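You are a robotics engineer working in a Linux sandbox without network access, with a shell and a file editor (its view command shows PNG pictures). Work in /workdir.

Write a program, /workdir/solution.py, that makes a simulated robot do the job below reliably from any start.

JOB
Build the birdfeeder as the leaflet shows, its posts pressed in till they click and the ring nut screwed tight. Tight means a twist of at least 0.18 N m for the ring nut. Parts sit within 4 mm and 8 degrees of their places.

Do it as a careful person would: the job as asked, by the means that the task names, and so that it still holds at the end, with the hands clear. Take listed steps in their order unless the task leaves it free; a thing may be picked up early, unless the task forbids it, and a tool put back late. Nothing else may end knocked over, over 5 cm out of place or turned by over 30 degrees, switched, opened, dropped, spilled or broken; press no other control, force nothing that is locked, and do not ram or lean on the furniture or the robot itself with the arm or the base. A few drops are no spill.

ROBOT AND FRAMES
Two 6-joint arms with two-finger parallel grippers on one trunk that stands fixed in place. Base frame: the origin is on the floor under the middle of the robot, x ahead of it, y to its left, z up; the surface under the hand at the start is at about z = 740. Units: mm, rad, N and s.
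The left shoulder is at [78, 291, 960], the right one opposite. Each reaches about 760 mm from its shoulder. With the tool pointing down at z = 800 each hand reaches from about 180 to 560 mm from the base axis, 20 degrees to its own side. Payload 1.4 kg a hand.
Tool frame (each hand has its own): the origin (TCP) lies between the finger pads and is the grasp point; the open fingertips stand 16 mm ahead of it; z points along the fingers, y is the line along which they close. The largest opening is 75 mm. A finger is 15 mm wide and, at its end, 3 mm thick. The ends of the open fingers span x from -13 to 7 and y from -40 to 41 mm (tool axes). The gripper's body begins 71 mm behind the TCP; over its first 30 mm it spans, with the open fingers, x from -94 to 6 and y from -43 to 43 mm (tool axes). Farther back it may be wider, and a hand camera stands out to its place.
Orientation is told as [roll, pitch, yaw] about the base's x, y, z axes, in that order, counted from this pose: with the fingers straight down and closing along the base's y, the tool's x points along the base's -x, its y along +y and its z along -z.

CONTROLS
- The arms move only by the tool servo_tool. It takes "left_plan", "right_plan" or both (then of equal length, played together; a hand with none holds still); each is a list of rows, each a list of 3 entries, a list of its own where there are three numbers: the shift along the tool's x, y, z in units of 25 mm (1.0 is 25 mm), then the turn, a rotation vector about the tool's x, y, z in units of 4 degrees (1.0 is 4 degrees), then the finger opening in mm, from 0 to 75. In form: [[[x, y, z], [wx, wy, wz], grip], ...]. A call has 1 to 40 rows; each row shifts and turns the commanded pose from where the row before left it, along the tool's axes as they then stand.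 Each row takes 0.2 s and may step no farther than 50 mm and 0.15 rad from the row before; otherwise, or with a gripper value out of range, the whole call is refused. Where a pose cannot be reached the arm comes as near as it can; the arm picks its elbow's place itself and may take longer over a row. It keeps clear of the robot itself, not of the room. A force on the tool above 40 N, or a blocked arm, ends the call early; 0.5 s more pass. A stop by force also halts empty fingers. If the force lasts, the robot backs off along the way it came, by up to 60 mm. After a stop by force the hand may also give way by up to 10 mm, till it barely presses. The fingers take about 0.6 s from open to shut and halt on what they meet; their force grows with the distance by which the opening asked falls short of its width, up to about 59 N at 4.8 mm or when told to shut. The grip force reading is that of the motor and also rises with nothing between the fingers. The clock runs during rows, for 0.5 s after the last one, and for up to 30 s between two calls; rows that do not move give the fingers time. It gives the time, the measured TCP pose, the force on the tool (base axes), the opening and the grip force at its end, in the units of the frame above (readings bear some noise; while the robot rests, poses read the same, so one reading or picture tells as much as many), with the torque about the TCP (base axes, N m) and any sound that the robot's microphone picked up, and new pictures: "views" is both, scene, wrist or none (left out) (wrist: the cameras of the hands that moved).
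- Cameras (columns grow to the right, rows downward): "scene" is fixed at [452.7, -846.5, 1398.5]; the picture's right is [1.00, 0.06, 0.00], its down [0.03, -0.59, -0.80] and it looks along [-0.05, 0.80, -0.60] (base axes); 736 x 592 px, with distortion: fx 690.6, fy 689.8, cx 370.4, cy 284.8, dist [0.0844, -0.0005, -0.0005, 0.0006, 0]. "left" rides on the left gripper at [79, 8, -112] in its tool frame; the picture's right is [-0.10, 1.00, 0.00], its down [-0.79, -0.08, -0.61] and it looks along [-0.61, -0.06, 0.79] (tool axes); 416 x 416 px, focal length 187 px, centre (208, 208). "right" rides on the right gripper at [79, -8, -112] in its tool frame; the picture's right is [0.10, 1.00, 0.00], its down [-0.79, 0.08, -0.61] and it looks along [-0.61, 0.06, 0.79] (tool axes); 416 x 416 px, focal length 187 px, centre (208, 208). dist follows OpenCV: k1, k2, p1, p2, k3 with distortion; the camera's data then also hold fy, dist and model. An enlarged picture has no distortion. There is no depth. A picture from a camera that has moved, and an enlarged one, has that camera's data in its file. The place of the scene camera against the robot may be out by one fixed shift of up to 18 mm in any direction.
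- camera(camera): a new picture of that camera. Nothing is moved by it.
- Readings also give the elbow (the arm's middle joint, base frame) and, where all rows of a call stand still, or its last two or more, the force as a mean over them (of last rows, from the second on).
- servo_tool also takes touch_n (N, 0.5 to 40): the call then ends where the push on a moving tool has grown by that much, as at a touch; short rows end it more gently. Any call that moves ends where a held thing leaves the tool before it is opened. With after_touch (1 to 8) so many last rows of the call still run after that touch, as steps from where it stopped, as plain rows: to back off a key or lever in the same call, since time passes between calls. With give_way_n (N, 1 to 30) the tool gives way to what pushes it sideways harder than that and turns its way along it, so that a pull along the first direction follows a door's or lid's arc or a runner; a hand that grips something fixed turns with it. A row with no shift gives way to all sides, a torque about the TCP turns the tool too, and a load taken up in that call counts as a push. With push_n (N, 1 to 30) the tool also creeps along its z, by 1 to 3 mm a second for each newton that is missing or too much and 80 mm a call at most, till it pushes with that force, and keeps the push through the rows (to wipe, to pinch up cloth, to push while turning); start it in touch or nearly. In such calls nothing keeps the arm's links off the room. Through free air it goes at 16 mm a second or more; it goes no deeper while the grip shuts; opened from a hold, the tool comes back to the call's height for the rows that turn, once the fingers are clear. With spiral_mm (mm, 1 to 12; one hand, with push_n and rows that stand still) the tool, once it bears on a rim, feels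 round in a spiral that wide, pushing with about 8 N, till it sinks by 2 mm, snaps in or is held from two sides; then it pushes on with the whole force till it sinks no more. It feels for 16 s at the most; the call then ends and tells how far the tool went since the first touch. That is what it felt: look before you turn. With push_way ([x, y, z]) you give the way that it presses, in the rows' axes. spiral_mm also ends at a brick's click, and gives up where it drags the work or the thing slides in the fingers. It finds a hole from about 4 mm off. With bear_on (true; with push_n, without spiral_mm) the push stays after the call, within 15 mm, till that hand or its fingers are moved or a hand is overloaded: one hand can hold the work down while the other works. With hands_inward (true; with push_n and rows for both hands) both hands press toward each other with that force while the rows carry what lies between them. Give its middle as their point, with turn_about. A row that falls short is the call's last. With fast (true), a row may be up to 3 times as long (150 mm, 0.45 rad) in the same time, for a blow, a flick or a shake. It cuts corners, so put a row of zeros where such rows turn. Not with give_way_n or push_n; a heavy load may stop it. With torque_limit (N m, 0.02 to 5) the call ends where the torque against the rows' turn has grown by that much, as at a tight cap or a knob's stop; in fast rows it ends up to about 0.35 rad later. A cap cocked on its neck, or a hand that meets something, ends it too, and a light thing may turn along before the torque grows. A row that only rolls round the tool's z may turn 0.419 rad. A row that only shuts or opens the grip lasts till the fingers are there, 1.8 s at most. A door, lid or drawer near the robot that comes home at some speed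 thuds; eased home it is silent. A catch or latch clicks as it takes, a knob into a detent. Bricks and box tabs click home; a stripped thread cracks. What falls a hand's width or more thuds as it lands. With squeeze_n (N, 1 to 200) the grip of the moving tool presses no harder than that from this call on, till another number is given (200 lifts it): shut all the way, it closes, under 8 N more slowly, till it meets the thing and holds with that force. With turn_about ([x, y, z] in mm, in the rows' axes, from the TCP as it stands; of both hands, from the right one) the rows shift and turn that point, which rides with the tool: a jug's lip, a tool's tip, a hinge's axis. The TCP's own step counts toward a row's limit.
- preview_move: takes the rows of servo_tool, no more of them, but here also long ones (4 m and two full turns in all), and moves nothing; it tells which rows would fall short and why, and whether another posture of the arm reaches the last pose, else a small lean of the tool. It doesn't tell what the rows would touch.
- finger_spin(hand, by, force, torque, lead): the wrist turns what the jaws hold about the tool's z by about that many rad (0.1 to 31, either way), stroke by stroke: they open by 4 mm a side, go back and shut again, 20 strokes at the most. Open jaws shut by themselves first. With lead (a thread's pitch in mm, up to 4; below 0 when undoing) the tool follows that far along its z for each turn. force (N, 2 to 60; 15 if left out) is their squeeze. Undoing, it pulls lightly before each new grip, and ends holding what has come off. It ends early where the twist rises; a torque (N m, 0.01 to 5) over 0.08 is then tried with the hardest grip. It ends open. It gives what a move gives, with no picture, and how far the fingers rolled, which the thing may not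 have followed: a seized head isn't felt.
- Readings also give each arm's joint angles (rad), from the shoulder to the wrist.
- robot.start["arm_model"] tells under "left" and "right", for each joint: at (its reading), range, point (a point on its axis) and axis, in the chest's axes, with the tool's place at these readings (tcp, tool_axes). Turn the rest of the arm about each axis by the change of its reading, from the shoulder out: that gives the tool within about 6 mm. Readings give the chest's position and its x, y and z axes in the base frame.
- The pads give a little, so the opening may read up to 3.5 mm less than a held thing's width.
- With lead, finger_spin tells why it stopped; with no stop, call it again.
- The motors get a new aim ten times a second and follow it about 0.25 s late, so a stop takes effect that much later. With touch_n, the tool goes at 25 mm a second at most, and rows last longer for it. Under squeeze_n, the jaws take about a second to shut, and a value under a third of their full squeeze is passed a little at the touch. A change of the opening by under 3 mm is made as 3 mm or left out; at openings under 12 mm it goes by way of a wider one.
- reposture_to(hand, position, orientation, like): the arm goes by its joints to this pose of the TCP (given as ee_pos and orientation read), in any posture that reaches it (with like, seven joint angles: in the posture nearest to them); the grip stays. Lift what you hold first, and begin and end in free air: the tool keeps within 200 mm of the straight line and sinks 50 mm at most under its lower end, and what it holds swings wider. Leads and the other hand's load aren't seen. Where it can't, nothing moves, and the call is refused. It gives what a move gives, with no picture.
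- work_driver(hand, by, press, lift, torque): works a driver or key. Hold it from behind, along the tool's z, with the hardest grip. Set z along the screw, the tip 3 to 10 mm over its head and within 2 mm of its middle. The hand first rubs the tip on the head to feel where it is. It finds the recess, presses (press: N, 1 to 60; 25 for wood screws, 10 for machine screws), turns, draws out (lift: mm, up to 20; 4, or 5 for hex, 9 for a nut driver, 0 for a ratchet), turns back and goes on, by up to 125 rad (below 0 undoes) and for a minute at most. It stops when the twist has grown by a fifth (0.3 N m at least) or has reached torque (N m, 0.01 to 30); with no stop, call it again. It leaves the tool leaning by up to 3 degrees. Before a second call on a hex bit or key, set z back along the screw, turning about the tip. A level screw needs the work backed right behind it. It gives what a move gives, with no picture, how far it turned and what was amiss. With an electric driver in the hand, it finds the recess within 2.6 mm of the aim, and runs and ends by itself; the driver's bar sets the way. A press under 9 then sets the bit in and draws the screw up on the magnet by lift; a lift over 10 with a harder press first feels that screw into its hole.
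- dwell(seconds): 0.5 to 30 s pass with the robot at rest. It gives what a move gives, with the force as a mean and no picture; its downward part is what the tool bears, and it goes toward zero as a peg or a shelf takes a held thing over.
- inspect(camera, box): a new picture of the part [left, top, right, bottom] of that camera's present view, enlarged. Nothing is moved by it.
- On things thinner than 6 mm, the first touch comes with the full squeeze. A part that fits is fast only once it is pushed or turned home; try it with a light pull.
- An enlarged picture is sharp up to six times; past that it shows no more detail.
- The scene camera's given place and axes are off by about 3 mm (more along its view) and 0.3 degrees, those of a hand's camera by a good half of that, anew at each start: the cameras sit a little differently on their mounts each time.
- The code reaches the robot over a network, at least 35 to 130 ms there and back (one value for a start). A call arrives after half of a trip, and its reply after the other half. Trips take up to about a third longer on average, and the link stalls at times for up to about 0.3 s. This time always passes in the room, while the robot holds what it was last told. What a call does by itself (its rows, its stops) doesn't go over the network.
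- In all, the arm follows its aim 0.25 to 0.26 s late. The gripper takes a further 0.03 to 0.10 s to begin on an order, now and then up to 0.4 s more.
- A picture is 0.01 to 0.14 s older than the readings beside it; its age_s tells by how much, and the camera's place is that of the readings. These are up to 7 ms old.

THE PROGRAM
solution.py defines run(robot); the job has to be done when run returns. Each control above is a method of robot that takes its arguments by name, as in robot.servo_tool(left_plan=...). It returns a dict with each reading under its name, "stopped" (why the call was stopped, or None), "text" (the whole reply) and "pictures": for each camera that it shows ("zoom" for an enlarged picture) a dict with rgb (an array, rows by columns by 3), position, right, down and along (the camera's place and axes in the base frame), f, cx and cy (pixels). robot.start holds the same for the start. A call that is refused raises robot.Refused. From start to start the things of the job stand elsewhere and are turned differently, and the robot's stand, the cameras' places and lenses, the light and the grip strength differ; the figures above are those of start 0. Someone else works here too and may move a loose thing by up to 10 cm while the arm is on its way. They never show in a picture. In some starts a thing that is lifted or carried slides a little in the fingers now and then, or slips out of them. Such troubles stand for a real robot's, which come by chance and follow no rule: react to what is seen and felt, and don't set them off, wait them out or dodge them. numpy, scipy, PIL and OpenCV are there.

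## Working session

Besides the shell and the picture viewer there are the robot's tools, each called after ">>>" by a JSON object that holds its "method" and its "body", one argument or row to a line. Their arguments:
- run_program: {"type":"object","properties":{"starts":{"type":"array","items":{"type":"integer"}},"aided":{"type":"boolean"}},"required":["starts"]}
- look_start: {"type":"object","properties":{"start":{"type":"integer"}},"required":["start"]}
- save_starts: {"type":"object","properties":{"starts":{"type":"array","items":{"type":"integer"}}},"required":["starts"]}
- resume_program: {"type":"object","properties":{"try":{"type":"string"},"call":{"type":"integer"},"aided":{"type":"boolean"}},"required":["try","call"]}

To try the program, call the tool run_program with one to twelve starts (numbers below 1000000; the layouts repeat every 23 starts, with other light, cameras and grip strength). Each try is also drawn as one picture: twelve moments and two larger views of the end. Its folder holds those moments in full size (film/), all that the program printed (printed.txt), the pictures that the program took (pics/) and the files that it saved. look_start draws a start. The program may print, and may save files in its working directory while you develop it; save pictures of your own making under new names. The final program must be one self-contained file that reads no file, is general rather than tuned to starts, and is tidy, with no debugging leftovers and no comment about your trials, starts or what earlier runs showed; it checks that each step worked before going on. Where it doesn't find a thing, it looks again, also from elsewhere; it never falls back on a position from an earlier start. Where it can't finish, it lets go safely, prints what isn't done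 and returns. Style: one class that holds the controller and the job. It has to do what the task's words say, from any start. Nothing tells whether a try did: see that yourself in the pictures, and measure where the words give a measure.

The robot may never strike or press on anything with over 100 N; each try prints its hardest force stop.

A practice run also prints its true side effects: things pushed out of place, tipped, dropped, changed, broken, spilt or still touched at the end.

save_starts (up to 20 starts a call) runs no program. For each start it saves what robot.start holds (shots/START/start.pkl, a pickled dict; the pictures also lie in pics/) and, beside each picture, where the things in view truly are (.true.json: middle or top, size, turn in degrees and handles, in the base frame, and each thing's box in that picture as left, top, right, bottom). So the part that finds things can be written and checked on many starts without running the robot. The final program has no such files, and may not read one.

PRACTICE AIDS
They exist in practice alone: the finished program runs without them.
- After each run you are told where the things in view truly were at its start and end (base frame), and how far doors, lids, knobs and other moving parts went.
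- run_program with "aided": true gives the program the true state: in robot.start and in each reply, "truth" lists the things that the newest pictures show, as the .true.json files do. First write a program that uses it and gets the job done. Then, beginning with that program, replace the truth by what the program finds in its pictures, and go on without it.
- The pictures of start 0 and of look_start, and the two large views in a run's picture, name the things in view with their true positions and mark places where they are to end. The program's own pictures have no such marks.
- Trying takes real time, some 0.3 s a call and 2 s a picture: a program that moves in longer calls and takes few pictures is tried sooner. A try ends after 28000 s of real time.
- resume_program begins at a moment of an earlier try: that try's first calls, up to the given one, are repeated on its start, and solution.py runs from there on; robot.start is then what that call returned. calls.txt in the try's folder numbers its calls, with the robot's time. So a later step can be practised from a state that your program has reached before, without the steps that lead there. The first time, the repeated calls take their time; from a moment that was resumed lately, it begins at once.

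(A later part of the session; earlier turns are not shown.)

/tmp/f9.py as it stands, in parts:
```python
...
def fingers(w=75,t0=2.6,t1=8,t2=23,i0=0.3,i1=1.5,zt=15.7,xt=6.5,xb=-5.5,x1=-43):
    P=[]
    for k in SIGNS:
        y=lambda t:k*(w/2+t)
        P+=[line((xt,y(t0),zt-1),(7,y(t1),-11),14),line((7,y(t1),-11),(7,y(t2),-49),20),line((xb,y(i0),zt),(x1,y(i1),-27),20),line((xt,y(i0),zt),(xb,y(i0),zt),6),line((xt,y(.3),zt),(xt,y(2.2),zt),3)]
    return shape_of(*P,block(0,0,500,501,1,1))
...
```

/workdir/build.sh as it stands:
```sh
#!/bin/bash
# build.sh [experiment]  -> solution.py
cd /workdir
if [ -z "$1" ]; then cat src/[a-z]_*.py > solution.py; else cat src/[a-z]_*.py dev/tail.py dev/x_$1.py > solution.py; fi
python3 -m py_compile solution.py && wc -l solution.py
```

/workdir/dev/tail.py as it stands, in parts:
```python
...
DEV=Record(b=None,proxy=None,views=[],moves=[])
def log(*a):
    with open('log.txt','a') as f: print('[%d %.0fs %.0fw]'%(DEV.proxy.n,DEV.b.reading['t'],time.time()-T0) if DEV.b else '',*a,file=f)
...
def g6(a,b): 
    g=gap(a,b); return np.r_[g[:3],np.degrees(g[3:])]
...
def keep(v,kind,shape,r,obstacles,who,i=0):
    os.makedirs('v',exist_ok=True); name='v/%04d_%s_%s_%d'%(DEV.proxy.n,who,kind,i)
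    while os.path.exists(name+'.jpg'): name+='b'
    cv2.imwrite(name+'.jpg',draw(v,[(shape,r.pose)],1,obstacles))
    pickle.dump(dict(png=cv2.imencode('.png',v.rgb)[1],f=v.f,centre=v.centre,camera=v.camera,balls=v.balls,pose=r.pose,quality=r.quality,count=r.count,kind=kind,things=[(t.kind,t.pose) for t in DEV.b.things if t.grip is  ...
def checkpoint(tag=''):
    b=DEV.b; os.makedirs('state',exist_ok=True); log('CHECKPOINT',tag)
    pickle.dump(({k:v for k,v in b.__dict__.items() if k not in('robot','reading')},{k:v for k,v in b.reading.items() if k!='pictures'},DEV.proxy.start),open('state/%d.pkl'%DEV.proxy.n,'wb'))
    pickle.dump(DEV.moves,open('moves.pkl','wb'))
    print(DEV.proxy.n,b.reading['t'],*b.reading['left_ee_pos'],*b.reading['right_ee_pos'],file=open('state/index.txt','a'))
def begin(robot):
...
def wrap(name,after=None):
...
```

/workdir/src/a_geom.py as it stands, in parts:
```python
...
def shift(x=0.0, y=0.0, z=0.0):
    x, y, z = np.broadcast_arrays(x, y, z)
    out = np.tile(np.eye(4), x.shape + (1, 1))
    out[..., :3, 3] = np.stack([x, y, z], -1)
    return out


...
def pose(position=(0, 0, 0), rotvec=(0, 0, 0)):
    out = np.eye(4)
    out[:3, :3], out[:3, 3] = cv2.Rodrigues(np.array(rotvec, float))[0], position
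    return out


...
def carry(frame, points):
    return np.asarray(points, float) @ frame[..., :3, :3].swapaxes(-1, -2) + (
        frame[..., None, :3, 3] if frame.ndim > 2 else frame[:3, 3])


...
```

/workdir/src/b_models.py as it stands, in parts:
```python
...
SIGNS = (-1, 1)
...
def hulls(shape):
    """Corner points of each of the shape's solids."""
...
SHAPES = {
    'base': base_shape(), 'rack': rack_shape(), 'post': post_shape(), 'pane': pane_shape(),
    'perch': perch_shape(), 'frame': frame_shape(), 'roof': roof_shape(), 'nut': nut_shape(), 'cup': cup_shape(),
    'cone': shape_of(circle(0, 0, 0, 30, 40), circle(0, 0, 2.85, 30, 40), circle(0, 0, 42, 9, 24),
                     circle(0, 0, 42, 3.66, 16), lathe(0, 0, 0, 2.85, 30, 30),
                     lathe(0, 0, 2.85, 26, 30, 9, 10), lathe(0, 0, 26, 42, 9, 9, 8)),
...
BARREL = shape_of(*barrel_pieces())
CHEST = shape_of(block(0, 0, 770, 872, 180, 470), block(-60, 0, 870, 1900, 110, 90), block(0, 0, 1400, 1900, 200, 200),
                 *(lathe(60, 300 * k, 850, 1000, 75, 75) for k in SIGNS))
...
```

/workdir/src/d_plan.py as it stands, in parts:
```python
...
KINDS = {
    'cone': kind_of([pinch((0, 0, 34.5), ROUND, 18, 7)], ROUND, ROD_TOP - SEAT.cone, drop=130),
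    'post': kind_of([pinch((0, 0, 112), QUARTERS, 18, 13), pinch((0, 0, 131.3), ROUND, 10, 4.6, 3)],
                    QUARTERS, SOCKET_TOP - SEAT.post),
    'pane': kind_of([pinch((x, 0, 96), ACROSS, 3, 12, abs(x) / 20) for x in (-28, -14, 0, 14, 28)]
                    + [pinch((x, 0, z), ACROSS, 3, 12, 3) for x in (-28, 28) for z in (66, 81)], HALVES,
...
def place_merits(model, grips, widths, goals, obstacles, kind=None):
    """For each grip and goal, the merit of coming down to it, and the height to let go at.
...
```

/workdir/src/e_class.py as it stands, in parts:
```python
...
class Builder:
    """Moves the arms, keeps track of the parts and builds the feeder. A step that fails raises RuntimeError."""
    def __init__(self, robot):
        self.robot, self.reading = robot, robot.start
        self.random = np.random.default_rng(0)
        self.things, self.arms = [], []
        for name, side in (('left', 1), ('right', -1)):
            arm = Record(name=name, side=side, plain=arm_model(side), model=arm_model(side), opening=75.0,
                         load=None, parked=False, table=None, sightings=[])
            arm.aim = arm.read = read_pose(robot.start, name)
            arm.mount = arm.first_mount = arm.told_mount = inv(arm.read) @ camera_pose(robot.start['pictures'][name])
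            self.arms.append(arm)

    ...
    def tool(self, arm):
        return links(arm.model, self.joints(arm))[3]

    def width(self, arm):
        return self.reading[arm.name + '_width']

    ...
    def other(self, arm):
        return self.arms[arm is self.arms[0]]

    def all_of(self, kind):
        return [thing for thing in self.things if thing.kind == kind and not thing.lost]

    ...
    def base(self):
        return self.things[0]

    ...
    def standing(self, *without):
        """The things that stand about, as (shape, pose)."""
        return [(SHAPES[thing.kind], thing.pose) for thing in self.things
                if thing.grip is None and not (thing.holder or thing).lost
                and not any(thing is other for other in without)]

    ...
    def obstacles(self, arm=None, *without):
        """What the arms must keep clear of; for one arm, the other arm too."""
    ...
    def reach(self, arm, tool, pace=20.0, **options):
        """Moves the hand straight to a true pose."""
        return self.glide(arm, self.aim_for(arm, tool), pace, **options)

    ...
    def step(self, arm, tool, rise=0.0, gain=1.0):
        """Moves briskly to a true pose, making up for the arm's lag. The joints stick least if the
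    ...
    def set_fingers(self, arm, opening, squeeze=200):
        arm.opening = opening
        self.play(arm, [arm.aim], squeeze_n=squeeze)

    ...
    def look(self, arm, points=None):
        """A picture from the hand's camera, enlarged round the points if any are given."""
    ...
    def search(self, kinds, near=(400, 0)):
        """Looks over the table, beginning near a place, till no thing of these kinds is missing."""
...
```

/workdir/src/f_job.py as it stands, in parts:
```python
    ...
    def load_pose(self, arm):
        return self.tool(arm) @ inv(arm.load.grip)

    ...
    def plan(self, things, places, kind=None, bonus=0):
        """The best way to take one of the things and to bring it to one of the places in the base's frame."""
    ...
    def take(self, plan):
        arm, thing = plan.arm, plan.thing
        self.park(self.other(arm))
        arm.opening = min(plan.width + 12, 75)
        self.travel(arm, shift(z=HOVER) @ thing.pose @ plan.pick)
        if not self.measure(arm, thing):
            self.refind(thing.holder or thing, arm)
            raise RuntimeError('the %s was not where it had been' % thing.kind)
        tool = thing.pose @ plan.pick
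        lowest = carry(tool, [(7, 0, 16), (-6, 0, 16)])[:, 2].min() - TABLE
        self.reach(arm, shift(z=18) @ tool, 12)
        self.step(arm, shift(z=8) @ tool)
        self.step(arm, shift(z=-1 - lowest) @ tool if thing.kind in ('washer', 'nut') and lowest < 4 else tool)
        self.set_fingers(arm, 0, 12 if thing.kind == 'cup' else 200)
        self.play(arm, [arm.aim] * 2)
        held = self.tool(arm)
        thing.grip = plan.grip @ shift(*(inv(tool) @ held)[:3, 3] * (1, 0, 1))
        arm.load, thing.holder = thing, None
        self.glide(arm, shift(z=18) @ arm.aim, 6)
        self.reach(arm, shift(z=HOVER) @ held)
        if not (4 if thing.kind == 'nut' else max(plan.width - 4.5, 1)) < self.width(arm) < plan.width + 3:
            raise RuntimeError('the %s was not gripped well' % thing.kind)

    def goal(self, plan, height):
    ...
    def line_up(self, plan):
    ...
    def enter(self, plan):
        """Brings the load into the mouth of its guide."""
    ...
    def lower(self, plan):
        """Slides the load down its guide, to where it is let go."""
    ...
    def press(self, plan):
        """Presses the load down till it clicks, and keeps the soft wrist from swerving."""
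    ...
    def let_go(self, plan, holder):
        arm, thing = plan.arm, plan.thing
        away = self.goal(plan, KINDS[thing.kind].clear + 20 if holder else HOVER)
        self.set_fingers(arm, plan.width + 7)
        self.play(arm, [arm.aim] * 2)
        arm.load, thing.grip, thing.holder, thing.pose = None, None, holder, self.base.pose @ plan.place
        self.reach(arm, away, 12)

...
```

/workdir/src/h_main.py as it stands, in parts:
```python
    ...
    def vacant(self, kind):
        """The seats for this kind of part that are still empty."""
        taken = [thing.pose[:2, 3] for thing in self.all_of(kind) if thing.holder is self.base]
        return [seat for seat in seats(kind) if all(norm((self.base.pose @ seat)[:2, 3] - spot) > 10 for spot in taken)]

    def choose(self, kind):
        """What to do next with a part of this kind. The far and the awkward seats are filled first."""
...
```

```bash
cd /workdir && cat dev/tail.py; echo ------; cat dev/x_job.py; echo ------; cat dev/feas.py; cat feas.sh; cat sl.sh; cat dev/st.py; ls dev runs
```

```text
# ================= dev =================
import pickle, time, os, traceback, sys
np.set_printoptions(precision=2,suppress=True,linewidth=170)
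T0=time.time()
DEV=Record(b=None,proxy=None,views=[],moves=[])
def log(*a):
    with open('log.txt','a') as f: print('[%d %.0fs %.0fw]'%(DEV.proxy.n,DEV.b.reading['t'],time.time()-T0) if DEV.b else '',*a,file=f)
def draw(v,items,scale=1,obstacles=()):
    im=cv2.resize(v.rgb[...,::-1],None,fx=scale,fy=scale,interpolation=cv2.INTER_CUBIC)
    for sh,T in items:
        P,uv,n=samples(v,sh,T,obstacles)
        if not len(P): continue
        d,w=nearest_edges(v,uv,n,2)
        for p,dd,ww in zip((uv+0.5)*scale-0.5,d,w):
            cv2.circle(im,tuple(np.round(p*16).astype(int).tolist()),14,(255,255,0) if abs(dd)<1.2 and ww>0.2 else (255,0,255),-1,cv2.LINE_AA,4)
    return im
def ty(T):
    z=T[:3,2]; y=T[:3,1]; yaw=np.arctan2(-y[0],y[1]); return '%d/%d/%d'%(np.degrees(yaw),np.degrees(np.arctan2(z[0]*cos(yaw)+z[1]*sin(yaw),-z[2])),np.degrees(np.arcsin(y[2])))
def g6(a,b): 
    g=gap(a,b); return np.r_[g[:3],np.degrees(g[3:])]
def p6(T): return np.r_[T[:3,3],np.degrees(turn_of(T))].round(1)
class Proxy:
    def __init__(s,robot,n=0): s._r=robot; s.n=n; s.start=robot.start; s.Refused=robot.Refused; s.truth=robot.start.get('truth')
    def __getattr__(s,name):
        f=getattr(s._r,name)
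        def call(**k):
            s.n+=1; r=f(**k)
            if r.get('truth'): s.truth=r['truth']
            if name not in('inspect','camera'):
                extra=[l for l in r['text'].split('\n') if l.split(':')[0].strip() not in r and l.strip()]
                snd={k2:v for k2,v in r.items() if (not k2.startswith(('left','right','chest','t','pictures')) or 'reach' in k2 or 'slip' in k2 or 'slid' in k2) and v}
                snd={k2:v for k2,v in snd.items() if not k2.startswith(('stopped in','hardest','stops so'))}
                if snd or extra: log('   reply',str(snd)[:260],extra)
                DEV.moves.append(dict(n=s.n,name=name,k=k,aims=[a.aim for a in DEV.b.arms],r={a:b for a,b in r.items() if a not in('pictures','text','truth')}))
            return r
        return call
_fit=fit; _locate=locate
def locate(views,shape,start,spread,obstacles=(),*a,**k):
    r=_locate(views,shape,start,spread,obstacles,*a,**k); kind=([n for n,s in SHAPES.items() if np.allclose(s.low,shape.low)]+['barrel' if shape is BARREL else 'capped' if shape is CAPPED_CROWN else 'crown'])[0]; who=sys._getframe(1).f_code.co_name
    if who not in('<genexpr>','<listcomp>'):
        log('  fit',who,kind,'q%.2f'%r.quality,r.count,g6(start,r.pose)); [keep(v,kind,shape,r,obstacles,who,i) for i,v in enumerate(views)]
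    return r
def keep(v,kind,shape,r,obstacles,who,i=0):
    os.makedirs('v',exist_ok=True); name='v/%04d_%s_%s_%d'%(DEV.proxy.n,who,kind,i)
    while os.path.exists(name+'.jpg'): name+='b'
    cv2.imwrite(name+'.jpg',draw(v,[(shape,r.pose)],1,obstacles))
    pickle.dump(dict(png=cv2.imencode('.png',v.rgb)[1],f=v.f,centre=v.centre,camera=v.camera,balls=v.balls,pose=r.pose,quality=r.quality,count=r.count,kind=kind,things=[(t.kind,t.pose) for t in DEV.b.things if t.grip is None],obstacles=[([n for n,s in SHAPES.items() if s is o][0],w) for o,w in obstacles]),open(name+'.pkl','wb'))
def checkpoint(tag=''):
    b=DEV.b; os.makedirs('state',exist_ok=True); log('CHECKPOINT',tag)
    pickle.dump(({k:v for k,v in b.__dict__.items() if k not in('robot','reading')},{k:v for k,v in b.reading.items() if k!='pictures'},DEV.proxy.start),open('state/%d.pkl'%DEV.proxy.n,'wb'))
    pickle.dump(DEV.moves,open('moves.pkl','wb'))
    print(DEV.proxy.n,b.reading['t'],*b.reading['left_ee_pos'],*b.reading['right_ee_pos'],file=open('state/index.txt','a'))
def begin(robot):
    DEV.proxy=Proxy(robot)
    if robot.start['t']>0.01:
        def far(l):
            v=[float(x) for x in l.split()[1:]]; return abs(v[0]-robot.start['t'])+norm(np.r_[robot.start['left_ee_pos'],robot.start['right_ee_pos']]-v[1:])
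        import glob
        _,folder,n=min(((far(l),f.split('/')[3],l.split()[0]) for f in sorted(glob.glob('/workdir/runs/*/state/index.txt'))[::-1] for l in open(f)),key=lambda x:x[0])
        state,reading,start=pickle.load(open('/workdir/runs/%s/state/%s.pkl'%(folder,n),'rb'))
        b=Builder.__new__(Builder); b.__dict__.update(state); b.robot=DEV.proxy; b.reading={**reading,**{k:v for k,v in robot.start.items() if k in reading}}; DEV.proxy.start=start; DEV.proxy.n=int(n); DEV.b=b
        log('resumed',folder,n,reading['t'],[g6(pose(reading[a.name+'_ee_pos']),pose(b.reading[a.name+'_ee_pos']))[:3] for a in b.arms])
        return b,True
    DEV.b=Builder(DEV.proxy); return DEV.b,False
def wrap(name,after=None):
    f=getattr(Builder,name)
    def g(self,*a,**k):
        log(name,*[getattr(x,'name',None) or getattr(x,'kind',None) or (x if isinstance(x,(str,int,float)) or (isinstance(x,list) and len(x) and isinstance(x[0],str)) else p6(x) if getattr(x,'shape',0)==(4,4) else '') for x in a])
        try: r=f(self,*a,**k)
        except RuntimeError as e: log(name,'RAISED',e); raise
        if after: after(self,r,*a)
        return r
    setattr(Builder,name,g)
_identify=Builder.identify
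def identify(self,arm,kind,rough):
    got=[]; global fit; f=fit
    def spy(*a,**k): r=_fit(*a,**k); got.append((r,a[0][0])); return r
    fit=spy
    try: r=_identify(self,arm,kind,rough)
    finally: fit=f
    if got:
        x,v=max(got,key=lambda g:g[0].count*g[0].quality**2); keep(v,kind,FULL_RACK if kind=='rack' else SHAPES[kind],x,self.standing(),'id')
        log('  identify',kind,'OK' if r else 'no','s%.2f/%.2f q%.2f'%(rough[0].score,getattr(x,'score',-1),x.quality),x.count,p6(x.pose))
    else: log('  identify',kind,'nothing',p6(rough[0].pose))
    return r
Builder.identify=identify
for name in ('scan','search','calibrate','refind'): wrap(name)
NO_REFIND=True

def after_plan(b,r,*a):
    if r.value==-np.inf: return log('  no plan')
    log('  plan',r.arm.name,'v%.1f'%r.value,r.thing.pose[:2,3],ty(r.thing.pose@r.pick),'->',r.place[:2,3],ty(b.base.pose@r.place@r.grip),'rel',r.release,'grip',r.grip[:3,3])
wrap('plan',after_plan)
wrap('take',lambda b,r,p:log('  held',b.width(p.arm),g6(inv(p.grip),inv(p.thing.grip))))
wrap('line_up',lambda b,r,p:log('  offset',b.offset(p)))

def st(b,p,tag):
    arm=p.arm
    log(tag,b.offset(p),'rot',g6(b.goal(p,0),b.tool(arm))[3:],'F',b.reading[arm.name+'_contact_force'],'lag',(arm.aim-arm.read)[:3,3],'w',b.width(arm))
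def spy(name):
    f=getattr(Builder,name)
    def g(self,arm,*a,**k):
        r=f(self,arm,*a,**k); p=getattr(self,'p',None)
        if p and p.arm is arm and arm.load is p.thing and norm(self.offset(p)[:2])<30: st(self,p,'    '+name+'<'+sys._getframe(1).f_code.co_name)
        return r
    setattr(Builder,name,g)
for name in ('creep','glide','step'): spy(name)
for name in ('enter','lower','press','let_go','set_down'): wrap(name,lambda b,r,*p:log('  ->',r))
wrap('watch',lambda b,r,p,g:log('  eye',(b.base.pose@p.eye)[:3,3]-(b.base.pose@p.place)[:3,3],ty(b.tool(b.other(p.arm)))))
wrap('measure_load',lambda b,r,p:st(b,p,'  seen %s'%r))
------
KINDS_TO_DO=['cone','post','pane','cup','perch','frame','roof','washer']
def far_first(b,kind):
    taken=[t.pose[:3,3] for t in b.all_of(kind) if t.holder is b.base]
    free=[s for s in seats(kind) if all(norm((b.base.pose@s)[:2,3]-t[:2])>10 for t in taken)]
    return sorted(free,key=lambda s:-(b.base.pose@s)[0,3])
def run(robot):
    b,resumed=begin(robot)
    try:
        if resumed: Builder.refind=lambda *a: 1/0
        if not resumed: b.survey(); checkpoint('survey')
        for kind in KINDS_TO_DO:
            while far_first(b,kind):
                p=b.p=b.plan([t for t in b.all_of(kind) if t.holder is not b.base],far_first(b,kind)[:1])
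                b.take(p); b.line_up(p); checkpoint('lined '+kind); b.enter(p); b.lower(p)
                if kind=='post': b.press(p)
                b.let_go(p); keep(b.look_at(b.other(p.arm),kind,[p.thing.pose],15),kind,SHAPES[kind],Record(pose=p.thing.pose,quality=1,count=99),b.standing(p.thing),'placed'); checkpoint('placed '+kind)
    except Exception: log(traceback.format_exc()); print('EXC'); checkpoint('exc')
------
exec(open('/workdir/dev/st.py').read())
def make(k):
    b=Builder.__new__(Builder); b.things=[]; b.random=np.random.default_rng(0)
    b.arms=[Record(name=n,side=s,model=arm_model(s),plain=arm_model(s),load=None) for n,s in SIDE.items()]
    for kind,T in sorted(truth(k),key=lambda x:x[0]!='base'):
        if kind not in('post','pane'): b.add(kind,T)
    return b
def dry(b,kinds=KINDS):
    out=[]
    for kind in kinds:
        o=kind; t0=time.time()
        while b.vacant(kind) and any(t.holder is not b.base for t in b.all_of(kind)):
            try: p=b.choose(kind)
            except RuntimeError as e: o+=' FAIL'; break
            o+=' %s%s%d'%('R' if p.relay else '',p.arm.name[0],p.value)
            p.thing.pose,p.thing.holder=b.base.pose@p.place,None if p.relay else b.base
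        out.append(o+' (%.0fs)'%(time.time()-t0))
    return ' | '.join(out)
if __name__=='__main__':
    for k in map(int,sys.argv[1:]):
        b=make(k); print(k,dry(b),'stroke',[len(widest_stroke(a.model,carry(b.base.pose,(0,0,WASHER_TOP)),b.obstacles())[1]) for a in b.arms],flush=True)
export OMP_NUM_THREADS=1; (python3 dev/feas.py 0 1 2 3 4 5 > /tmp/f1.txt &  python3 dev/feas.py 6 7 8 9 10 11 > /tmp/f2.txt; wait); cat /tmp/f1.txt /tmp/f2.txt | cut -d'|' -f$1 | cut -c1-330
#!/bin/bash
# short log
cut -c1-190 runs/$1/log.txt | grep -v "fit_feeder\|measure_load $\|-> None\|CHECKPOINT lined\|line_up $\|offset\|watch  $\|take $\|plan  $\|^  \|lower $\|let_go $\|enter $\|step<\|fit measure_load" | sed 's/ lag.*//; s/ [0-9]*w\]/]/; s/  */ /g'
exec(open('/workdir/dev/off.py').read())
exec(compile(''.join(open(f).read() for f in sorted(glob.glob('/workdir/src/[e-z]_*.py'))),'class','exec'))
def load(run,n):
    state,reading,start=pickle.load(open('/workdir/runs/%s/state/%s.pkl'%(run,n),'rb'))
    b=Builder.__new__(Builder); b.__dict__.update(state); b.reading=reading; b.robot=Record(start=start); return b
dev:
feas.py
k0.py
kin.py
lib0.py
models.py
off.py
st.py
tail.py
vis.py
x_body.py
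x_collect.py
x_hyst.py
x_ins.py
x_job.py
x_nut.py
x_nut2.py
x_nut3.py
x_nut4.py
x_nut5.py
x_nut6.py
x_peck.py
x_post.py
x_stiff.py
x_survey.py
x_under.py

runs:
002_start1
003_start1
004_start4
005_start1
006_start1
007_start1
007_start2
007_start6
008_start11
009_start11
010_start0
012_start0
012_start1
013_start0
013_start1
014_start0
015_start0
015_start1
016_start0
017_start0
018_start0
019_start0
019_start1
019_start2
020_start0
020_start1
020_start2
021_start0
022_start0
023_start0
024_start0
025_start0
026_start0
027_start0
028_start0
028_start2
029_start0
030_start0
031_start0
032_start0
033_start0
034_start0
035_start0
036_start0
037_start0
038_start0
039_start0
040_start0
041_start0
042_start0
043_start0
044_start0
045_start0
046_start0
```

```bash
cd /workdir && cat dev/off.py | head -60; cat dev/x_nut6.py; ls runs/036_start0; tail -5 runs/036_start0/calls.txt; nproc; free -g
```

```text
import sys,json,glob,time,pickle
for f in sorted(glob.glob('/workdir/src/[a-d]_*.py')): exec(compile(open(f).read(),f,'exec'))
SIDE={'left':1,'right':-1}
np.set_printoptions(precision=2,suppress=True,linewidth=170)
def truth(k):
    T={}
    for f in sorted(glob.glob(f'/workdir/shots/{k}/pics/*.true.json')):
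        for t in json.load(open(f))['things']: T[(t['name'],tuple(t['centre']))]=t
    return from_truth(T.values())
def from_truth(L):
    W=[]
    for t in L:
        kind=t['name'].split()[-1]; x,y,_=t['centre']; a=radians(t['yaw'])
        if kind=='post':
            rack=shift(x,y,TABLE)@about(2,a+pi/2)@shift(0,-105); W.append(('rack',rack))
            for kk in RACK_PLACES: W+=[(kk,rack@p) for p in RACK_PLACES[kk]]
        elif kind!='pane' and kind in SHAPES: W.append((kind,shift(x,y,TABLE)@about(2,a)))
    return W
def ty(T):
    z=T[:3,2]; y=T[:3,1]; yaw=np.arctan2(-y[0],y[1]); return '%d/%d'%(np.degrees(yaw),np.degrees(np.arctan2(z[0]*cos(yaw)+z[1]*sin(yaw),-z[2])))
def draw(v,items,scale=2,obstacles=()):
    im=cv2.resize(v.rgb[...,::-1],None,fx=scale,fy=scale,interpolation=cv2.INTER_CUBIC)
    for sh,T in items:
        P,uv,n=samples(v,sh,T,obstacles)
        if not len(P): continue
        d,w=nearest_edges(v,uv,n,2)
        for p,dd,ww in zip((uv+0.5)*scale-0.5,d,w):
            cv2.circle(im,tuple(np.round(p*16).astype(int).tolist()),18,(255,255,0) if abs(dd)<1.2 and ww>0.2 else (255,0,255),-1,cv2.LINE_AA,4)
    return im
def campose(p):
    T=np.eye(4); T[:3,:3]=Rotation.from_matrix(np.array([p['right'],p['down'],p['along']],float).T).as_matrix(); T[:3,3]=p['position']; return T
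def toolpose(r,h):
    T=np.eye(4); T[:3,:3]=Rotation.from_euler('xyz',r[h+'_orientation']).as_matrix(); T[:3,3]=r[h+'_ee_pos']; return T@about(1,pi)
sys.path.insert(0,'/workdir'); from mont import mont
NOB=np.zeros((0,4))
def start_views(k):
    s=pickle.load(open(f'/workdir/shots/{k}/start.pkl','rb')); out=[]
    for h in SIDE:
        p=s['pictures'][h]; v=view_of(p,campose(p),placed_balls(toolpose(s,h),hand_balls(SIDE[h],75))); v.hand=h; v.mount=inv(toolpose(s,h))@v.camera; v.k=k
        v.truth=json.load(open(f'/workdir/shots/{k}/pics/000_{h}.true.json'))['things']; out.append(v)
    return out
SHOTS=sorted(int(f.split('/')[-1]) for f in glob.glob('/workdir/shots/*'))
def bundle(fn,par,obs,free=None,iters=3,reach=2.5,spread=(50,50,50,30,30,30),sd=5):
    """obs: list of [views,T]; refines dims and poses"""
    par=dict(par); keys=free or list(par); p0=np.array([par[k] for k in keys],float); T0=[o[1] for o in obs]; Wp=1/np.r_[spread[:3],radians(spread[3:])]
    for it in range(iters):
        sh=fn(**par); data=[]
        for k,(vs,T) in enumerate(obs):
            for v in vs:
                P,uv,n=samples(v,sh,T)
                if len(P)<3: continue
                allp=outline(sh,carry(inv(T),v.camera[:3,3]))[0]; idx=norm(P[:,None]-allp,axis=2).argmin(1)
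                d,w=nearest_edges(v,uv,n,reach); data.append((k,v,idx,uv+d[:,None]*n,n,w))
        def res(p,xs):
            s=fn(**{**par,**dict(zip(keys,p))}); out=[]
            for k,v,idx,tg,n,w in data:
                T=nudged(obs[k][1],xs[k],obs[k][1][:3,3]); P=outline(s,carry(inv(T),v.camera[:3,3]))[0][idx]
                out.append(((tg-pixels(v,carry(T,P)))*n).sum(1))
            return np.concatenate(out)
        p=np.array([par[k] for k in keys],float); xs=np.zeros((len(obs),6)); W=np.concatenate([d[5] for d in data]); own=np.concatenate([[d[0]]*len(d[2]) for d in data])
def tr(b,tag):
    T={t['name'].split()[-1]:t for t in DEV.proxy.truth or []}
    log(tag,{k:(v.get('centre'),v.get('yaw'),v.get('tilt')) for k,v in T.items() if k in('nut','roof')})
_nh=Builder.nut_height
def nh(b,arm,nut):
    h=_nh(b,arm,nut); tr(b,'h %.2f'%h); checkpoint('stroke'); return h
Builder.nut_height=nh
_fo=Builder.follow
def fo(b,arm,joints,**k):
    r=_fo(b,arm,joints,**k); who=sys._getframe(1).f_code.co_name
    if who!='rehearse' and b.width(arm)<35: log('  ',who,r,'w',b.width(arm),'Tz',b.twist(arm),'F',b.reading[arm.name+'_contact_force'])
    return r
Builder.follow=fo
wrap('rehearse',lambda b,r,*a:log('twists',r[1],'\nlags',(r[0][::4]*1000).round().astype(int).tolist()))
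TWIST=1.3
_w=winding
def winding(m,j,p,f): return _w(m,j,p,np.array(f)*2.5)
def run(robot):
    b,resumed=begin(robot); nut=b.all_of('nut')[0]; arm=b.arms[0]
    try:
        tools=widest_stroke(arm.model,nut.pose[:3,3],b.obstacles(None,nut))[1]
        joints=joints_for(arm.model,shift(*nut.pose[:3,3])@tools); b.follow(arm,joints[:2]); b.set_fingers(arm,0,15)
        b.tighten(arm,nut,joints[2:],np.zeros(40)); b.look(arm); tr(b,'end')
    except Exception: log(traceback.format_exc()); print('EXC'); checkpoint('exc')
calls.txt
film
film.png
log.txt
moves.pkl
pics
printed.txt
solution.py
state
v
745 1075.1 s servo_tool
746 1076.1 s servo_tool
747 1077.2 s servo_tool
748 1078.6 s servo_tool
749 1078.7 s inspect
2
               total        used        free      shared  buff/cache   available
Mem:               3           0           3           0           0           3
Swap:              0           0           0
```

View /workdir/start0/pics/000_scene.png

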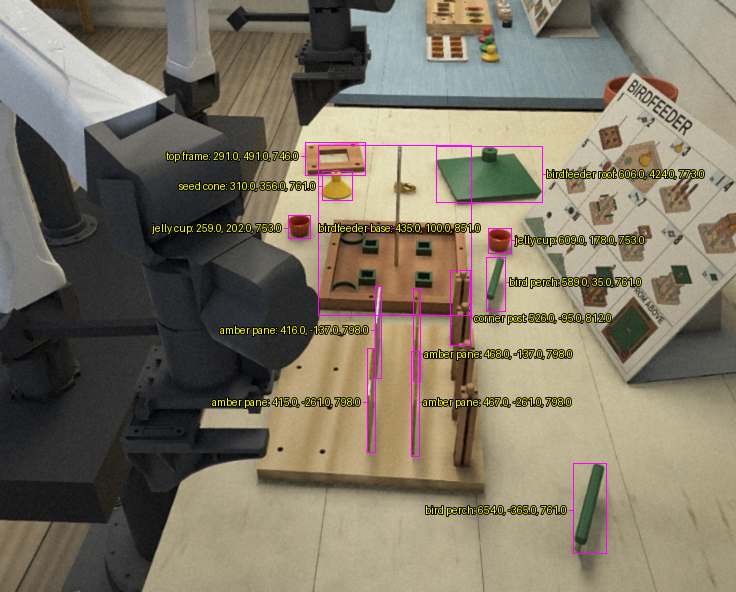

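```bash
cd /workdir && sed -i 's/CHEST = shape_of(block(0, 0, 770, 872, 180, 470)/CHEST = shape_of(block(0, 0, 770, 872, 168, 470)/' src/b_models.py && cat >> src/h_main.py <<'EOF'

    def replan(self, plan):
        """Chooses anew where the load is to go, now that it is known how it lies in the fingers."""
        kind, grip = plan.thing.kind, plan.thing.grip
        places = np.vstack([seat @ KINDS[kind].turns for seat in self.vacant(kind)])
        value, release = place_merits(plan.arm.model, grip[None], np.array([plan.width]), self.base.pose @ places,
                                      self.obstacles(), kind)
        if value.max() > -np.inf:
            plan.place, plan.release = places[value.argmax()], release[0, value.argmax()]

    def put_in(self, plan):
        self.line_up(plan)
        self.enter(plan)
        self.lower(plan)
        if plan.thing.kind == 'post' and not any(self.press(plan) for _ in range(3)):
            raise RuntimeError('the post does not click')
        self.let_go(plan, self.base)

    def install(self, kind):
        """Takes a part of this kind and brings it to its seat, or to where it can be taken better."""
        if any(arm.load for arm in self.arms):
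            self.replan(self.task)
        else:
            lost = [thing for thing in self.things if thing.lost]
            if not self.search(['base', 'rack', kind], lost[0].pose[:2, 3] if lost else (400, 0)):
                raise RuntimeError('a %s cannot be found' % kind)
            self.task = self.choose(kind)
            self.take(self.task)
        (self.set_down if self.task.relay else self.put_in)(self.task)

    def recover(self):
        """Brings the hands into free air after a step has failed, and notes a load that is gone."""
        for arm in self.arms:
            thing = arm.load
            if thing and not self.holding(self.task):
                thing.pose, thing.lost = self.load_pose(arm), True
                thing.grip = arm.load = None
            if not arm.load and arm.opening < 1:
                self.set_fingers(arm, min(self.width(arm) + 12, 75))
            if not arm.parked:
                self.reach(arm, shift(z=40) @ self.tool(arm), 10, touch_n=20)

    def persist(self, step, *arguments):
        for _ in range(5):
            try:
                return step(*arguments)
            except RuntimeError as trouble:
                print('Trying again, as %s.' % trouble)
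                self.recover()
        return step(*arguments)

    def build(self):
        self.persist(self.survey)
        for kind in KINDS:
            while self.vacant(kind):
                self.persist(self.install, kind)
        self.persist(self.screw, self.all_of('nut')[0])
        for arm in self.arms:
            self.persist(self.park, arm)


def run(robot):
    Builder(robot).build()
EOF
python3 - <<'EOF'
import re
p='/workdir/src/f_job.py'; s=open(p).read()
s=s.replace("""        if not (4 if thing.kind == 'nut' else max(plan.width - 4.5, 1)) < self.width(arm) < plan.width + 3:
            raise RuntimeError('the %s was not gripped well' % thing.kind)
""","""        if not self.holding(plan):
            raise RuntimeError('the %s was not gripped well' % thing.kind)

    def holding(self, plan):
        least = 4 if plan.thing.kind == 'nut' else max(plan.width - 4.5, 1)
        return least < self.width(plan.arm) < plan.width + 3
""")
open(p,'w').write(s)
p='/workdir/src/e_class.py'; s=open(p).read()
s=s.replace("self.things, self.arms = [], []","self.things, self.arms, self.task = [], [], None")
open(p,'w').write(s)
EOF
cat > dev/x_job.py <<'EOF'
def placed(b,r,p,holder):
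    kind=p.thing.kind; thing=p.thing
    if holder:
        for arm in ([p.arm]+([b.other(p.arm)] if p.eye is not None else [])):
            pts=carry(thing.pose,np.vstack(hulls(SHAPES[kind]))); pts=np.vstack([pts+14*np.array(c) for c in product(SIGNS,repeat=3)])
            v=b.look(arm,pts); obs=[o for o in b.standing(thing)]
            if arm is not p.arm: v.camera=b.base.pose@p.eye
            r=_locate([v],SHAPES[kind],thing.pose,(2,2,2,1,1,1),obs,SHAPES[kind].middle,3)
            log('  placed',kind,'own' if arm is p.arm else 'side','q%.2f'%r.quality,r.count,g6(thing.pose,r.pose)); keep(v,kind,SHAPES[kind],r,obs,'placed')
    checkpoint('placed '+kind)
_ti=Builder.install
def install(b,kind):
    b.p=None; return _ti(b,kind)
Builder.install=install
_take=Builder.take
def take(b,p): b.p=p; return _take(b,p)
Builder.take=take
wrap('let_go',placed); wrap('line_up',lambda b,r,p:checkpoint('lined '+p.thing.kind)); wrap('install'); wrap('screw'); wrap('plan_relay')
_rec=Builder.recover
def recover(b):
    checkpoint('trouble'); b.trouble=getattr(b,'trouble',0)+1
    for a in b.arms: b.look(a)
    log('TROUBLE',[(t['name'],t['centre'],t.get('tilt')) for t in DEV.proxy.truth or [] if b.task and b.task.thing.kind in t['name']]); _rec(b)
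Builder.recover=recover
wrap('nut_height',lambda b,r,*a:log('  h %.2f'%r))
def run(robot):
    b,resumed=begin(robot)
    try:
        if not resumed: b.persist(b.survey); checkpoint('survey')
        for kind in KINDS:
            while b.vacant(kind): b.persist(b.install,kind)
        b.persist(b.screw,b.all_of('nut')[0])
        for arm in b.arms: b.persist(b.park,arm)
        log('DONE'); print('DONE')
    except Exception: log(traceback.format_exc()); print('EXC'); checkpoint('exc')
EOF
./build.sh job; df -h /workdir | tail -1; du -sh runs
```

```text
1876 solution.py
/dev/vda        252G  3.2G   78G   4% /
1.7G	runs
```

>>> {"method": "run_program", "body": {
  "starts": [3,4,5,6,7,8],
  "aided": true
}}

```text
start 3: the program ran to its end; ended at 732 s after 502 calls; force stops 0; side effects: none; picture: runs/047_start3/film.png
truly, at the start (base frame, mm): birdfeeder base middle [440.0, 4.0, 851.0], turned 178.0 degrees; seed cone middle [614.0, 95.0, 761.0], turned -104.0 degrees; amber pane middle [473.0, -233.0, 798.0], turned -90.0 degrees; bird perch middle [627.0, -221.0, 761.0], turned 79.0 degrees; amber pane middle [473.0, -357.0, 798.0], turned -90.0 degrees; bird perch middle [617.0, -455.0, 761.0], turned 180.0 degrees; amber pane middle [421.0, -233.0, 798.0], turned -90.0 degrees; bird perch middle [442.0, -510.0, 761.0], turned 17.0 degrees; amber pane middle [421.0, -357.0, 798.0], turned -90.0 degrees; bird perch middle [275.0, -488.0, 761.0], turned 140.0 degrees; jelly cup middle [609.0, -74.0, 753.0], turned 143.0 degrees; jelly cup middle [298.0, 194.0, 753.0], turned 105.0 degrees; top frame middle [311.0, 375.0, 746.0], turned 95.0 degrees; birdfeeder roof middle [607.0, 387.0, 773.0], turned 65.0 degrees; roof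 washer middle [372.0, 216.0, 742.0], turned 47.0 degrees; corner post middle [530.0, -190.0, 812.0], turned -90.0 degrees
truly, at the end (base frame, mm): birdfeeder base middle [440.0, 4.0, 851.0], turned 178.0 degrees; seed cone middle [440.0, 3.0, 769.0], turned -115.0 degrees; amber pane middle [470.0, -233.0, 798.0], turned -90.0 degrees; bird perch middle [627.0, -221.0, 761.0], turned 79.0 degrees; amber pane middle [441.0, 49.0, 818.0], turned -2.0 degrees; bird perch middle [617.0, -455.0, 761.0], turned 180.0 degrees; amber pane middle [418.0, -233.0, 798.0], turned -90.0 degrees; bird perch middle [442.0, -510.0, 761.0], turned 17.0 degrees; amber pane middle [485.0, 3.0, 818.0], turned 89.0 degrees; bird perch middle [275.0, -488.0, 761.0], turned 140.0 degrees; jelly cup middle [609.0, -74.0, 753.0], turned 143.0 degrees; jelly cup middle [298.0, 194.0, 753.0], turned 105.0 degrees; top frame middle [311.0, 375.0, 746.0], turned 95.0 degrees; birdfeeder roof middle [607.0, 387.0, 773.0], turned 65.0 degrees; roof washer middle [372.0, 216.0, 742.0], turned 47.0 degrees; corner post middle [487.0, 48.0, 816.0], turned -91.0 degrees
Trying again, as the pane was not gripped well.
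Trying again, as the pane was not gripped well.
Trying again, as the pane cannot be brought to its place.
Trying again, as the pane cannot be brought to its place.
Trying again, as the pane cannot be brought to its place.
Trying again, as the pane cannot be brought to its place.
Trying again, as the pane cannot be brought to its place.
EXC

start 4: the program ran to its end; ended at 787 s after 602 calls; force stops 0; side effects: none; picture: runs/047_start4/film.png
truly, at the start (base frame, mm): birdfeeder base middle [453.0, 140.0, 851.0], turned -83.0 degrees; seed cone middle [556.0, 351.0, 761.0], turned -43.0 degrees; amber pane middle [423.0, -83.0, 798.0], turned -90.0 degrees; bird perch middle [211.0, -45.0, 761.0], turned -50.0 degrees; amber pane middle [423.0, -207.0, 798.0], turned -90.0 degrees; bird perch middle [207.0, -196.0, 761.0], turned 93.0 degrees; amber pane middle [371.0, -83.0, 798.0], turned -90.0 degrees; bird perch middle [259.0, 170.0, 761.0], turned -116.0 degrees; amber pane middle [371.0, -207.0, 798.0], turned -90.0 degrees; bird perch middle [335.0, -326.0, 761.0], turned -20.0 degrees; jelly cup middle [187.0, 223.0, 753.0], turned -131.0 degrees; jelly cup middle [233.0, 65.0, 753.0], turned -65.0 degrees; top frame middle [332.0, 550.0, 746.0], turned -47.0 degrees; birdfeeder roof middle [571.0, 544.0, 773.0], turned -156.0 degrees; roof washer middle [358.0, 324.0, 742.0], turned 63.0 degrees; corner post middle [480.0, -40.0, 812.0], turned -90.0 degrees
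truly, at the end (base frame, mm): birdfeeder base middle [453.0, 141.0, 851.0], turned -83.0 degrees; amber pane middle [448.0, 186.0, 818.0], turned 7.0 degrees; bird perch middle [211.0, -45.0, 761.0], turned -50.0 degrees; amber pane middle [408.0, 135.0, 818.0], turned -83.0 degrees; amber pane middle [498.0, 146.0, 818.0], turned -83.0 degrees; bird perch middle [259.0, 170.0, 761.0], turned -116.0 degrees; amber pane middle [459.0, 96.0, 818.0], turned 7.0 degrees; bird perch middle [335.0, -326.0, 761.0], turned -20.0 degrees; jelly cup middle [187.0, 223.0, 753.0], turned -131.0 degrees; jelly cup middle [385.0, 53.0, 761.0], turned -147.0 degrees; top frame middle [332.0, 550.0, 746.0], turned -47.0 degrees; birdfeeder roof middle [571.0, 544.0, 773.0], turned -156.0 degrees; roof washer middle [358.0, 324.0, 742.0], turned 63.0 degrees; corner post middle [503.0, 101.0, 816.0], turned 7.0 degrees; corner post middle [493.0, 191.0, 816.0], turned -84.0 degrees; corner post middle [414.0, 91.0, 816.0], turned -83.0 degrees
Trying again, as the cup was not where it had been.
Trying again, as the cup was not where it had been.
Trying again, as the cup was not where it had been.
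Trying again, as the cup was not where it had been.
Trying again, as the cup was not where it had been.
EXC

start 5: the program ran to its end; ended at 433 s after 291 calls; force stops 0; side effects: birds post is still touched; birds cone does not stay where it was left; picture: runs/047_start5/film.png
truly, at the start (base frame, mm): birdfeeder base middle [430.0, 62.0, 851.0], turned 95.0 degrees; seed cone middle [621.0, 207.0, 761.0], turned -121.0 degrees; amber pane middle [480.0, -178.0, 798.0], turned -91.0 degrees; bird perch middle [607.0, 53.0, 761.0], turned 102.0 degrees; amber pane middle [478.0, -302.0, 798.0], turned -91.0 degrees; bird perch middle [629.0, -185.0, 761.0], turned -95.0 degrees; amber pane middle [428.0, -178.0, 798.0], turned -91.0 degrees; bird perch middle [331.0, -108.0, 761.0], turned 28.0 degrees; amber pane middle [426.0, -302.0, 798.0], turned -91.0 degrees; bird perch middle [398.0, -402.0, 761.0], turned -5.0 degrees; jelly cup middle [643.0, -36.0, 753.0], turned -176.0 degrees; jelly cup middle [463.0, 251.0, 753.0], turned 58.0 degrees; top frame middle [395.0, 468.0, 746.0], turned -90.0 degrees; birdfeeder roof middle [685.0, 387.0, 773.0], turned 56.0 degrees; roof washer middle [269.0, 102.0, 742.0], turned 79.0 degrees; corner post middle [538.0, -136.0, 812.0], turned -91.0 degrees
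truly, at the end (base frame, mm): birdfeeder base middle [414.0, 146.0, 870.0], turned 6.0 degrees; seed cone middle [406.0, 143.0, 789.0], turned 115.0 degrees; amber pane middle [480.0, -178.0, 798.0], turned -91.0 degrees; bird perch middle [607.0, 53.0, 761.0], turned 102.0 degrees; amber pane middle [478.0, -302.0, 798.0], turned -91.0 degrees; bird perch middle [629.0, -185.0, 761.0], turned -95.0 degrees; amber pane middle [428.0, -178.0, 798.0], turned -91.0 degrees; bird perch middle [331.0, -108.0, 761.0], turned 28.0 degrees; amber pane middle [426.0, -302.0, 798.0], turned -91.0 degrees; bird perch middle [398.0, -402.0, 761.0], turned -5.0 degrees; jelly cup middle [643.0, -36.0, 753.0], turned -176.0 degrees; jelly cup middle [496.0, 288.0, 753.0], turned 97.0 degrees; top frame middle [395.0, 468.0, 746.0], turned -90.0 degrees; birdfeeder roof middle [685.0, 387.0, 773.0], turned 56.0 degrees; roof washer middle [269.0, 102.0, 742.0], turned 79.0 degrees; corner post middle [460.0, 105.0, 833.0], turned -174.0 degrees
Trying again, as the post does not click.
Trying again, as the base was not where it had been.
Trying again, as the base was not where it had been.
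Trying again, as the base was not where it had been.
Trying again, as the base was not where it had been.
EXC

start 6: the program ran to its end; ended at 1323 s after 954 calls; force stops 0; side effects: none; picture: runs/047_start6/film.png
truly, at the start (base frame, mm): birdfeeder base middle [479.0, -10.0, 851.0], turned 91.0 degrees; seed cone middle [426.0, 209.0, 761.0], turned -15.0 degrees; amber pane middle [473.0, -233.0, 798.0], turned -90.0 degrees; bird perch middle [630.0, -496.0, 761.0], turned 118.0 degrees; amber pane middle [473.0, -357.0, 798.0], turned -90.0 degrees; bird perch middle [264.0, -448.0, 761.0], turned -13.0 degrees; amber pane middle [421.0, -233.0, 798.0], turned -90.0 degrees; bird perch middle [658.0, -347.0, 761.0], turned -81.0 degrees; amber pane middle [421.0, -357.0, 798.0], turned -90.0 degrees; bird perch middle [492.0, -507.0, 761.0], turned -121.0 degrees; jelly cup middle [554.0, 166.0, 753.0], turned -107.0 degrees; jelly cup middle [244.0, 68.0, 753.0], turned -40.0 degrees; top frame middle [333.0, 448.0, 746.0], turned -90.0 degrees; birdfeeder roof middle [589.0, 342.0, 773.0], turned -164.0 degrees; roof washer middle [330.0, 144.0, 742.0], turned -100.0 degrees; corner post middle [530.0, -190.0, 812.0], turned -90.0 degrees
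truly, at the end (base frame, mm): birdfeeder base middle [487.0, -5.0, 851.0], turned 81.0 degrees; amber pane middle [494.0, 39.0, 818.0], turned -9.0 degrees; bird perch middle [504.0, 101.0, 769.0], turned 171.0 degrees; amber pane middle [442.0, 2.0, 818.0], turned 81.0 degrees; bird perch middle [470.0, -110.0, 769.0], turned -9.0 degrees; amber pane middle [531.0, -12.0, 818.0], turned -99.0 degrees; bird perch middle [381.0, 12.0, 769.0], turned 81.0 degrees; amber pane middle [480.0, -50.0, 818.0], turned -10.0 degrees; bird perch middle [593.0, -22.0, 769.0], turned -99.0 degrees; jelly cup middle [578.0, 61.0, 761.0], turned -120.0 degrees; jelly cup middle [553.0, -95.0, 761.0], turned -96.0 degrees; birdfeeder roof middle [486.0, -5.0, 913.0], turned 81.0 degrees; roof washer middle [487.0, -5.0, 948.0], turned -123.0 degrees; corner post middle [538.0, 32.0, 816.0], turned 170.0 degrees; corner post middle [524.0, -57.0, 816.0], turned -8.0 degrees; corner post middle [435.0, -42.0, 816.0], turned -99.0 degrees
DONE

start 7: the program ran to its end; ended at 1805 s after 1136 calls; force stops 0; side effects: none; picture: runs/047_start7/film.png
truly, at the start (base frame, mm): birdfeeder base middle [350.0, 23.0, 851.0], turned -91.0 degrees; seed cone middle [559.0, 175.0, 761.0], turned -175.0 degrees; amber pane middle [453.0, -221.0, 798.0], turned -88.0 degrees; bird perch middle [619.0, -354.0, 761.0], turned -72.0 degrees; amber pane middle [458.0, -345.0, 798.0], turned -88.0 degrees; bird perch middle [352.0, -356.0, 765.0], turned -88.0 degrees; amber pane middle [401.0, -222.0, 798.0], turned -88.0 degrees; bird perch middle [280.0, -174.0, 761.0], turned 56.0 degrees; amber pane middle [406.0, -346.0, 798.0], turned -88.0 degrees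; bird perch middle [242.0, -327.0, 761.0], turned -81.0 degrees; jelly cup middle [569.0, -94.0, 753.0], turned 18.0 degrees; jelly cup middle [354.0, 199.0, 753.0], turned -95.0 degrees; top frame middle [308.0, 368.0, 746.0], turned 133.0 degrees; birdfeeder roof middle [618.0, 351.0, 773.0], turned 99.0 degrees; roof washer middle [494.0, 221.0, 742.0], turned 118.0 degrees; corner post middle [509.0, -176.0, 812.0], turned -88.0 degrees
truly, at the end (base frame, mm): birdfeeder base middle [352.0, 25.0, 851.0], turned -91.0 degrees; amber pane middle [426.0, -136.0, 798.0], turned -11.0 degrees; bird perch middle [619.0, -354.0, 761.0], turned -72.0 degrees; amber pane middle [397.0, 24.0, 818.0], turned 89.0 degrees; bird perch middle [350.0, -335.0, 765.0], turned -78.0 degrees; amber pane middle [372.0, -195.0, 798.0], turned -78.0 degrees; bird perch middle [262.0, -166.0, 761.0], turned 58.0 degrees; amber pane middle [401.0, -316.0, 798.0], turned -78.0 degrees; bird perch middle [242.0, -327.0, 761.0], turned -81.0 degrees; jelly cup middle [569.0, -94.0, 753.0], turned 18.0 degrees; top frame middle [308.0, 368.0, 746.0], turned 133.0 degrees; birdfeeder roof middle [618.0, 351.0, 773.0], turned 99.0 degrees; corner post middle [397.0, -21.0, 816.0], turned -91.0 degrees; corner post middle [398.0, 69.0, 816.0], turned -1.0 degrees; ring nut middle [244.0, 203.0, 747.0], turned -138.0 degrees; parts holder middle [392.0, -254.0, 749.0], turned -78.0 degrees
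Trying again, as the pane was not gripped well.
Trying again, as the pane was not gripped well.
Trying again, as the rack cannot be found.
Trying again, as a pane cannot be found.
Trying again, as a pane cannot be found.
Trying again, as a pane cannot be found.
Trying again, as a pane cannot be found.
EXC

start 8: the program ran to its end; ended at 446 s after 284 calls; force stops 0; side effects: birds cone is still touched; picture: runs/047_start8/film.png
truly, at the start (base frame, mm): birdfeeder base middle [450.0, 31.0, 851.0], turned -98.0 degrees; seed cone middle [521.0, 257.0, 761.0], turned 84.0 degrees; amber pane middle [515.0, -195.0, 798.0], turned -92.0 degrees; bird perch middle [273.0, -85.0, 761.0], turned 61.0 degrees; amber pane middle [510.0, -319.0, 798.0], turned -92.0 degrees; bird perch middle [278.0, -211.0, 761.0], turned 86.0 degrees; amber pane middle [463.0, -193.0, 798.0], turned -92.0 degrees; bird perch middle [263.0, 55.0, 761.0], turned 66.0 degrees; amber pane middle [458.0, -317.0, 798.0], turned -92.0 degrees; bird perch middle [329.0, -374.0, 761.0], turned 101.0 degrees; jelly cup middle [271.0, 173.0, 753.0], turned 8.0 degrees; jelly cup middle [358.0, 204.0, 753.0], turned -118.0 degrees; top frame middle [304.0, 397.0, 746.0], turned -9.0 degrees; birdfeeder roof middle [505.0, 429.0, 773.0], turned -154.0 degrees; roof washer middle [384.0, 271.0, 742.0], turned 107.0 degrees; corner post middle [574.0, -154.0, 812.0], turned -92.0 degrees
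truly, at the end (base frame, mm): birdfeeder base middle [450.0, 31.0, 851.0], turned -98.0 degrees; seed cone middle [447.0, 34.0, 997.0], turned 53.0 degrees; amber pane middle [515.0, -195.0, 798.0], turned -92.0 degrees; bird perch middle [273.0, -85.0, 761.0], turned 61.0 degrees; amber pane middle [510.0, -319.0, 798.0], turned -92.0 degrees; bird perch middle [278.0, -211.0, 761.0], turned 86.0 degrees; amber pane middle [463.0, -193.0, 798.0], turned -92.0 degrees; bird perch middle [263.0, 55.0, 761.0], turned 66.0 degrees; amber pane middle [458.0, -317.0, 798.0], turned -92.0 degrees; bird perch middle [329.0, -374.0, 761.0], turned 101.0 degrees; jelly cup middle [271.0, 173.0, 753.0], turned 8.0 degrees; jelly cup middle [358.0, 204.0, 753.0], turned -118.0 degrees; top frame middle [304.0, 397.0, 746.0], turned -9.0 degrees; birdfeeder roof middle [505.0, 429.0, 773.0], turned -154.0 degrees; roof washer middle [384.0, 271.0, 742.0], turned 107.0 degrees; corner post middle [574.0, -154.0, 812.0], turned -92.0 degrees
Trying again, as the cone was not gripped well.
Trying again, as the cone cannot be seen in the hand.
Trying again, as the cone cannot be seen in the hand.
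Trying again, as the cone cannot be seen in the hand.
Trying again, as the cone cannot be seen in the hand.
EXC
```

```bash
cd /workdir; cut -c1-250 runs/047_start3/log.txt | grep -v "fit_feeder" | tail -48 | head -36
```

```text
[490 720s 939w] install RAISED the pane cannot be brought to its place
[490 720s 939w] CHECKPOINT trouble
[492 720s 940w] TROUBLE [('amber pane', [470.0, -233.0, 798.0], 4), ('amber pane', [441.0, 49.0, 818.0], 0), ('amber pane', [418.0, -233.0, 798.0], 4), ('amber pane', [485.0, 3.0, 818.0], 0)]
[494 724s 943w] install pane
[494 724s 943w] search ['base', 'rack', 'pane'] 
[494 724s 943w] plan   pane
[494 724s 943w]   no plan
[494 724s 943w] plan   pane
[494 724s 943w]   no plan
[494 724s 943w] install RAISED the pane cannot be brought to its place
[494 724s 943w] CHECKPOINT trouble
[496 724s 944w] TROUBLE [('amber pane', [470.0, -233.0, 798.0], 4), ('amber pane', [441.0, 49.0, 818.0], 0), ('amber pane', [418.0, -233.0, 798.0], 4), ('amber pane', [485.0, 3.0, 818.0], 0)]
[498 728s 947w] install pane
[498 728s 947w] search ['base', 'rack', 'pane'] 
[498 728s 947w] plan   pane
[498 728s 947w]   no plan
[498 728s 947w] plan   pane
[498 728s 947w]   no plan
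[498 728s 947w] install RAISED the pane cannot be brought to its place
[498 728s 947w] CHECKPOINT trouble
[500 728s 948w] TROUBLE [('amber pane', [470.0, -233.0, 798.0], 4), ('amber pane', [441.0, 49.0, 818.0], 0), ('amber pane', [418.0, -233.0, 798.0], 4), ('amber pane', [485.0, 3.0, 818.0], 0)]
[502 732s 950w] install pane
[502 732s 950w] search ['base', 'rack', 'pane'] 
[502 732s 950w] plan   pane
[502 732s 950w]   no plan
[502 732s 950w] plan   pane
[502 732s 950w]   no plan
[502 732s 950w] install RAISED the pane cannot be brought to its place
[502 732s 950w] Traceback (most recent call last):
  File "solution.py", line 1872, in run
    while b.vacant(kind): b.persist(b.install,kind)
                          ~~~~~~~~~^^^^^^^^^^^^^^^^
  File "solution.py", line 1717, in persist
    return step(*arguments)
  File "solution.py", line 1800, in g
    try: r=f(self,*a,**k)
```

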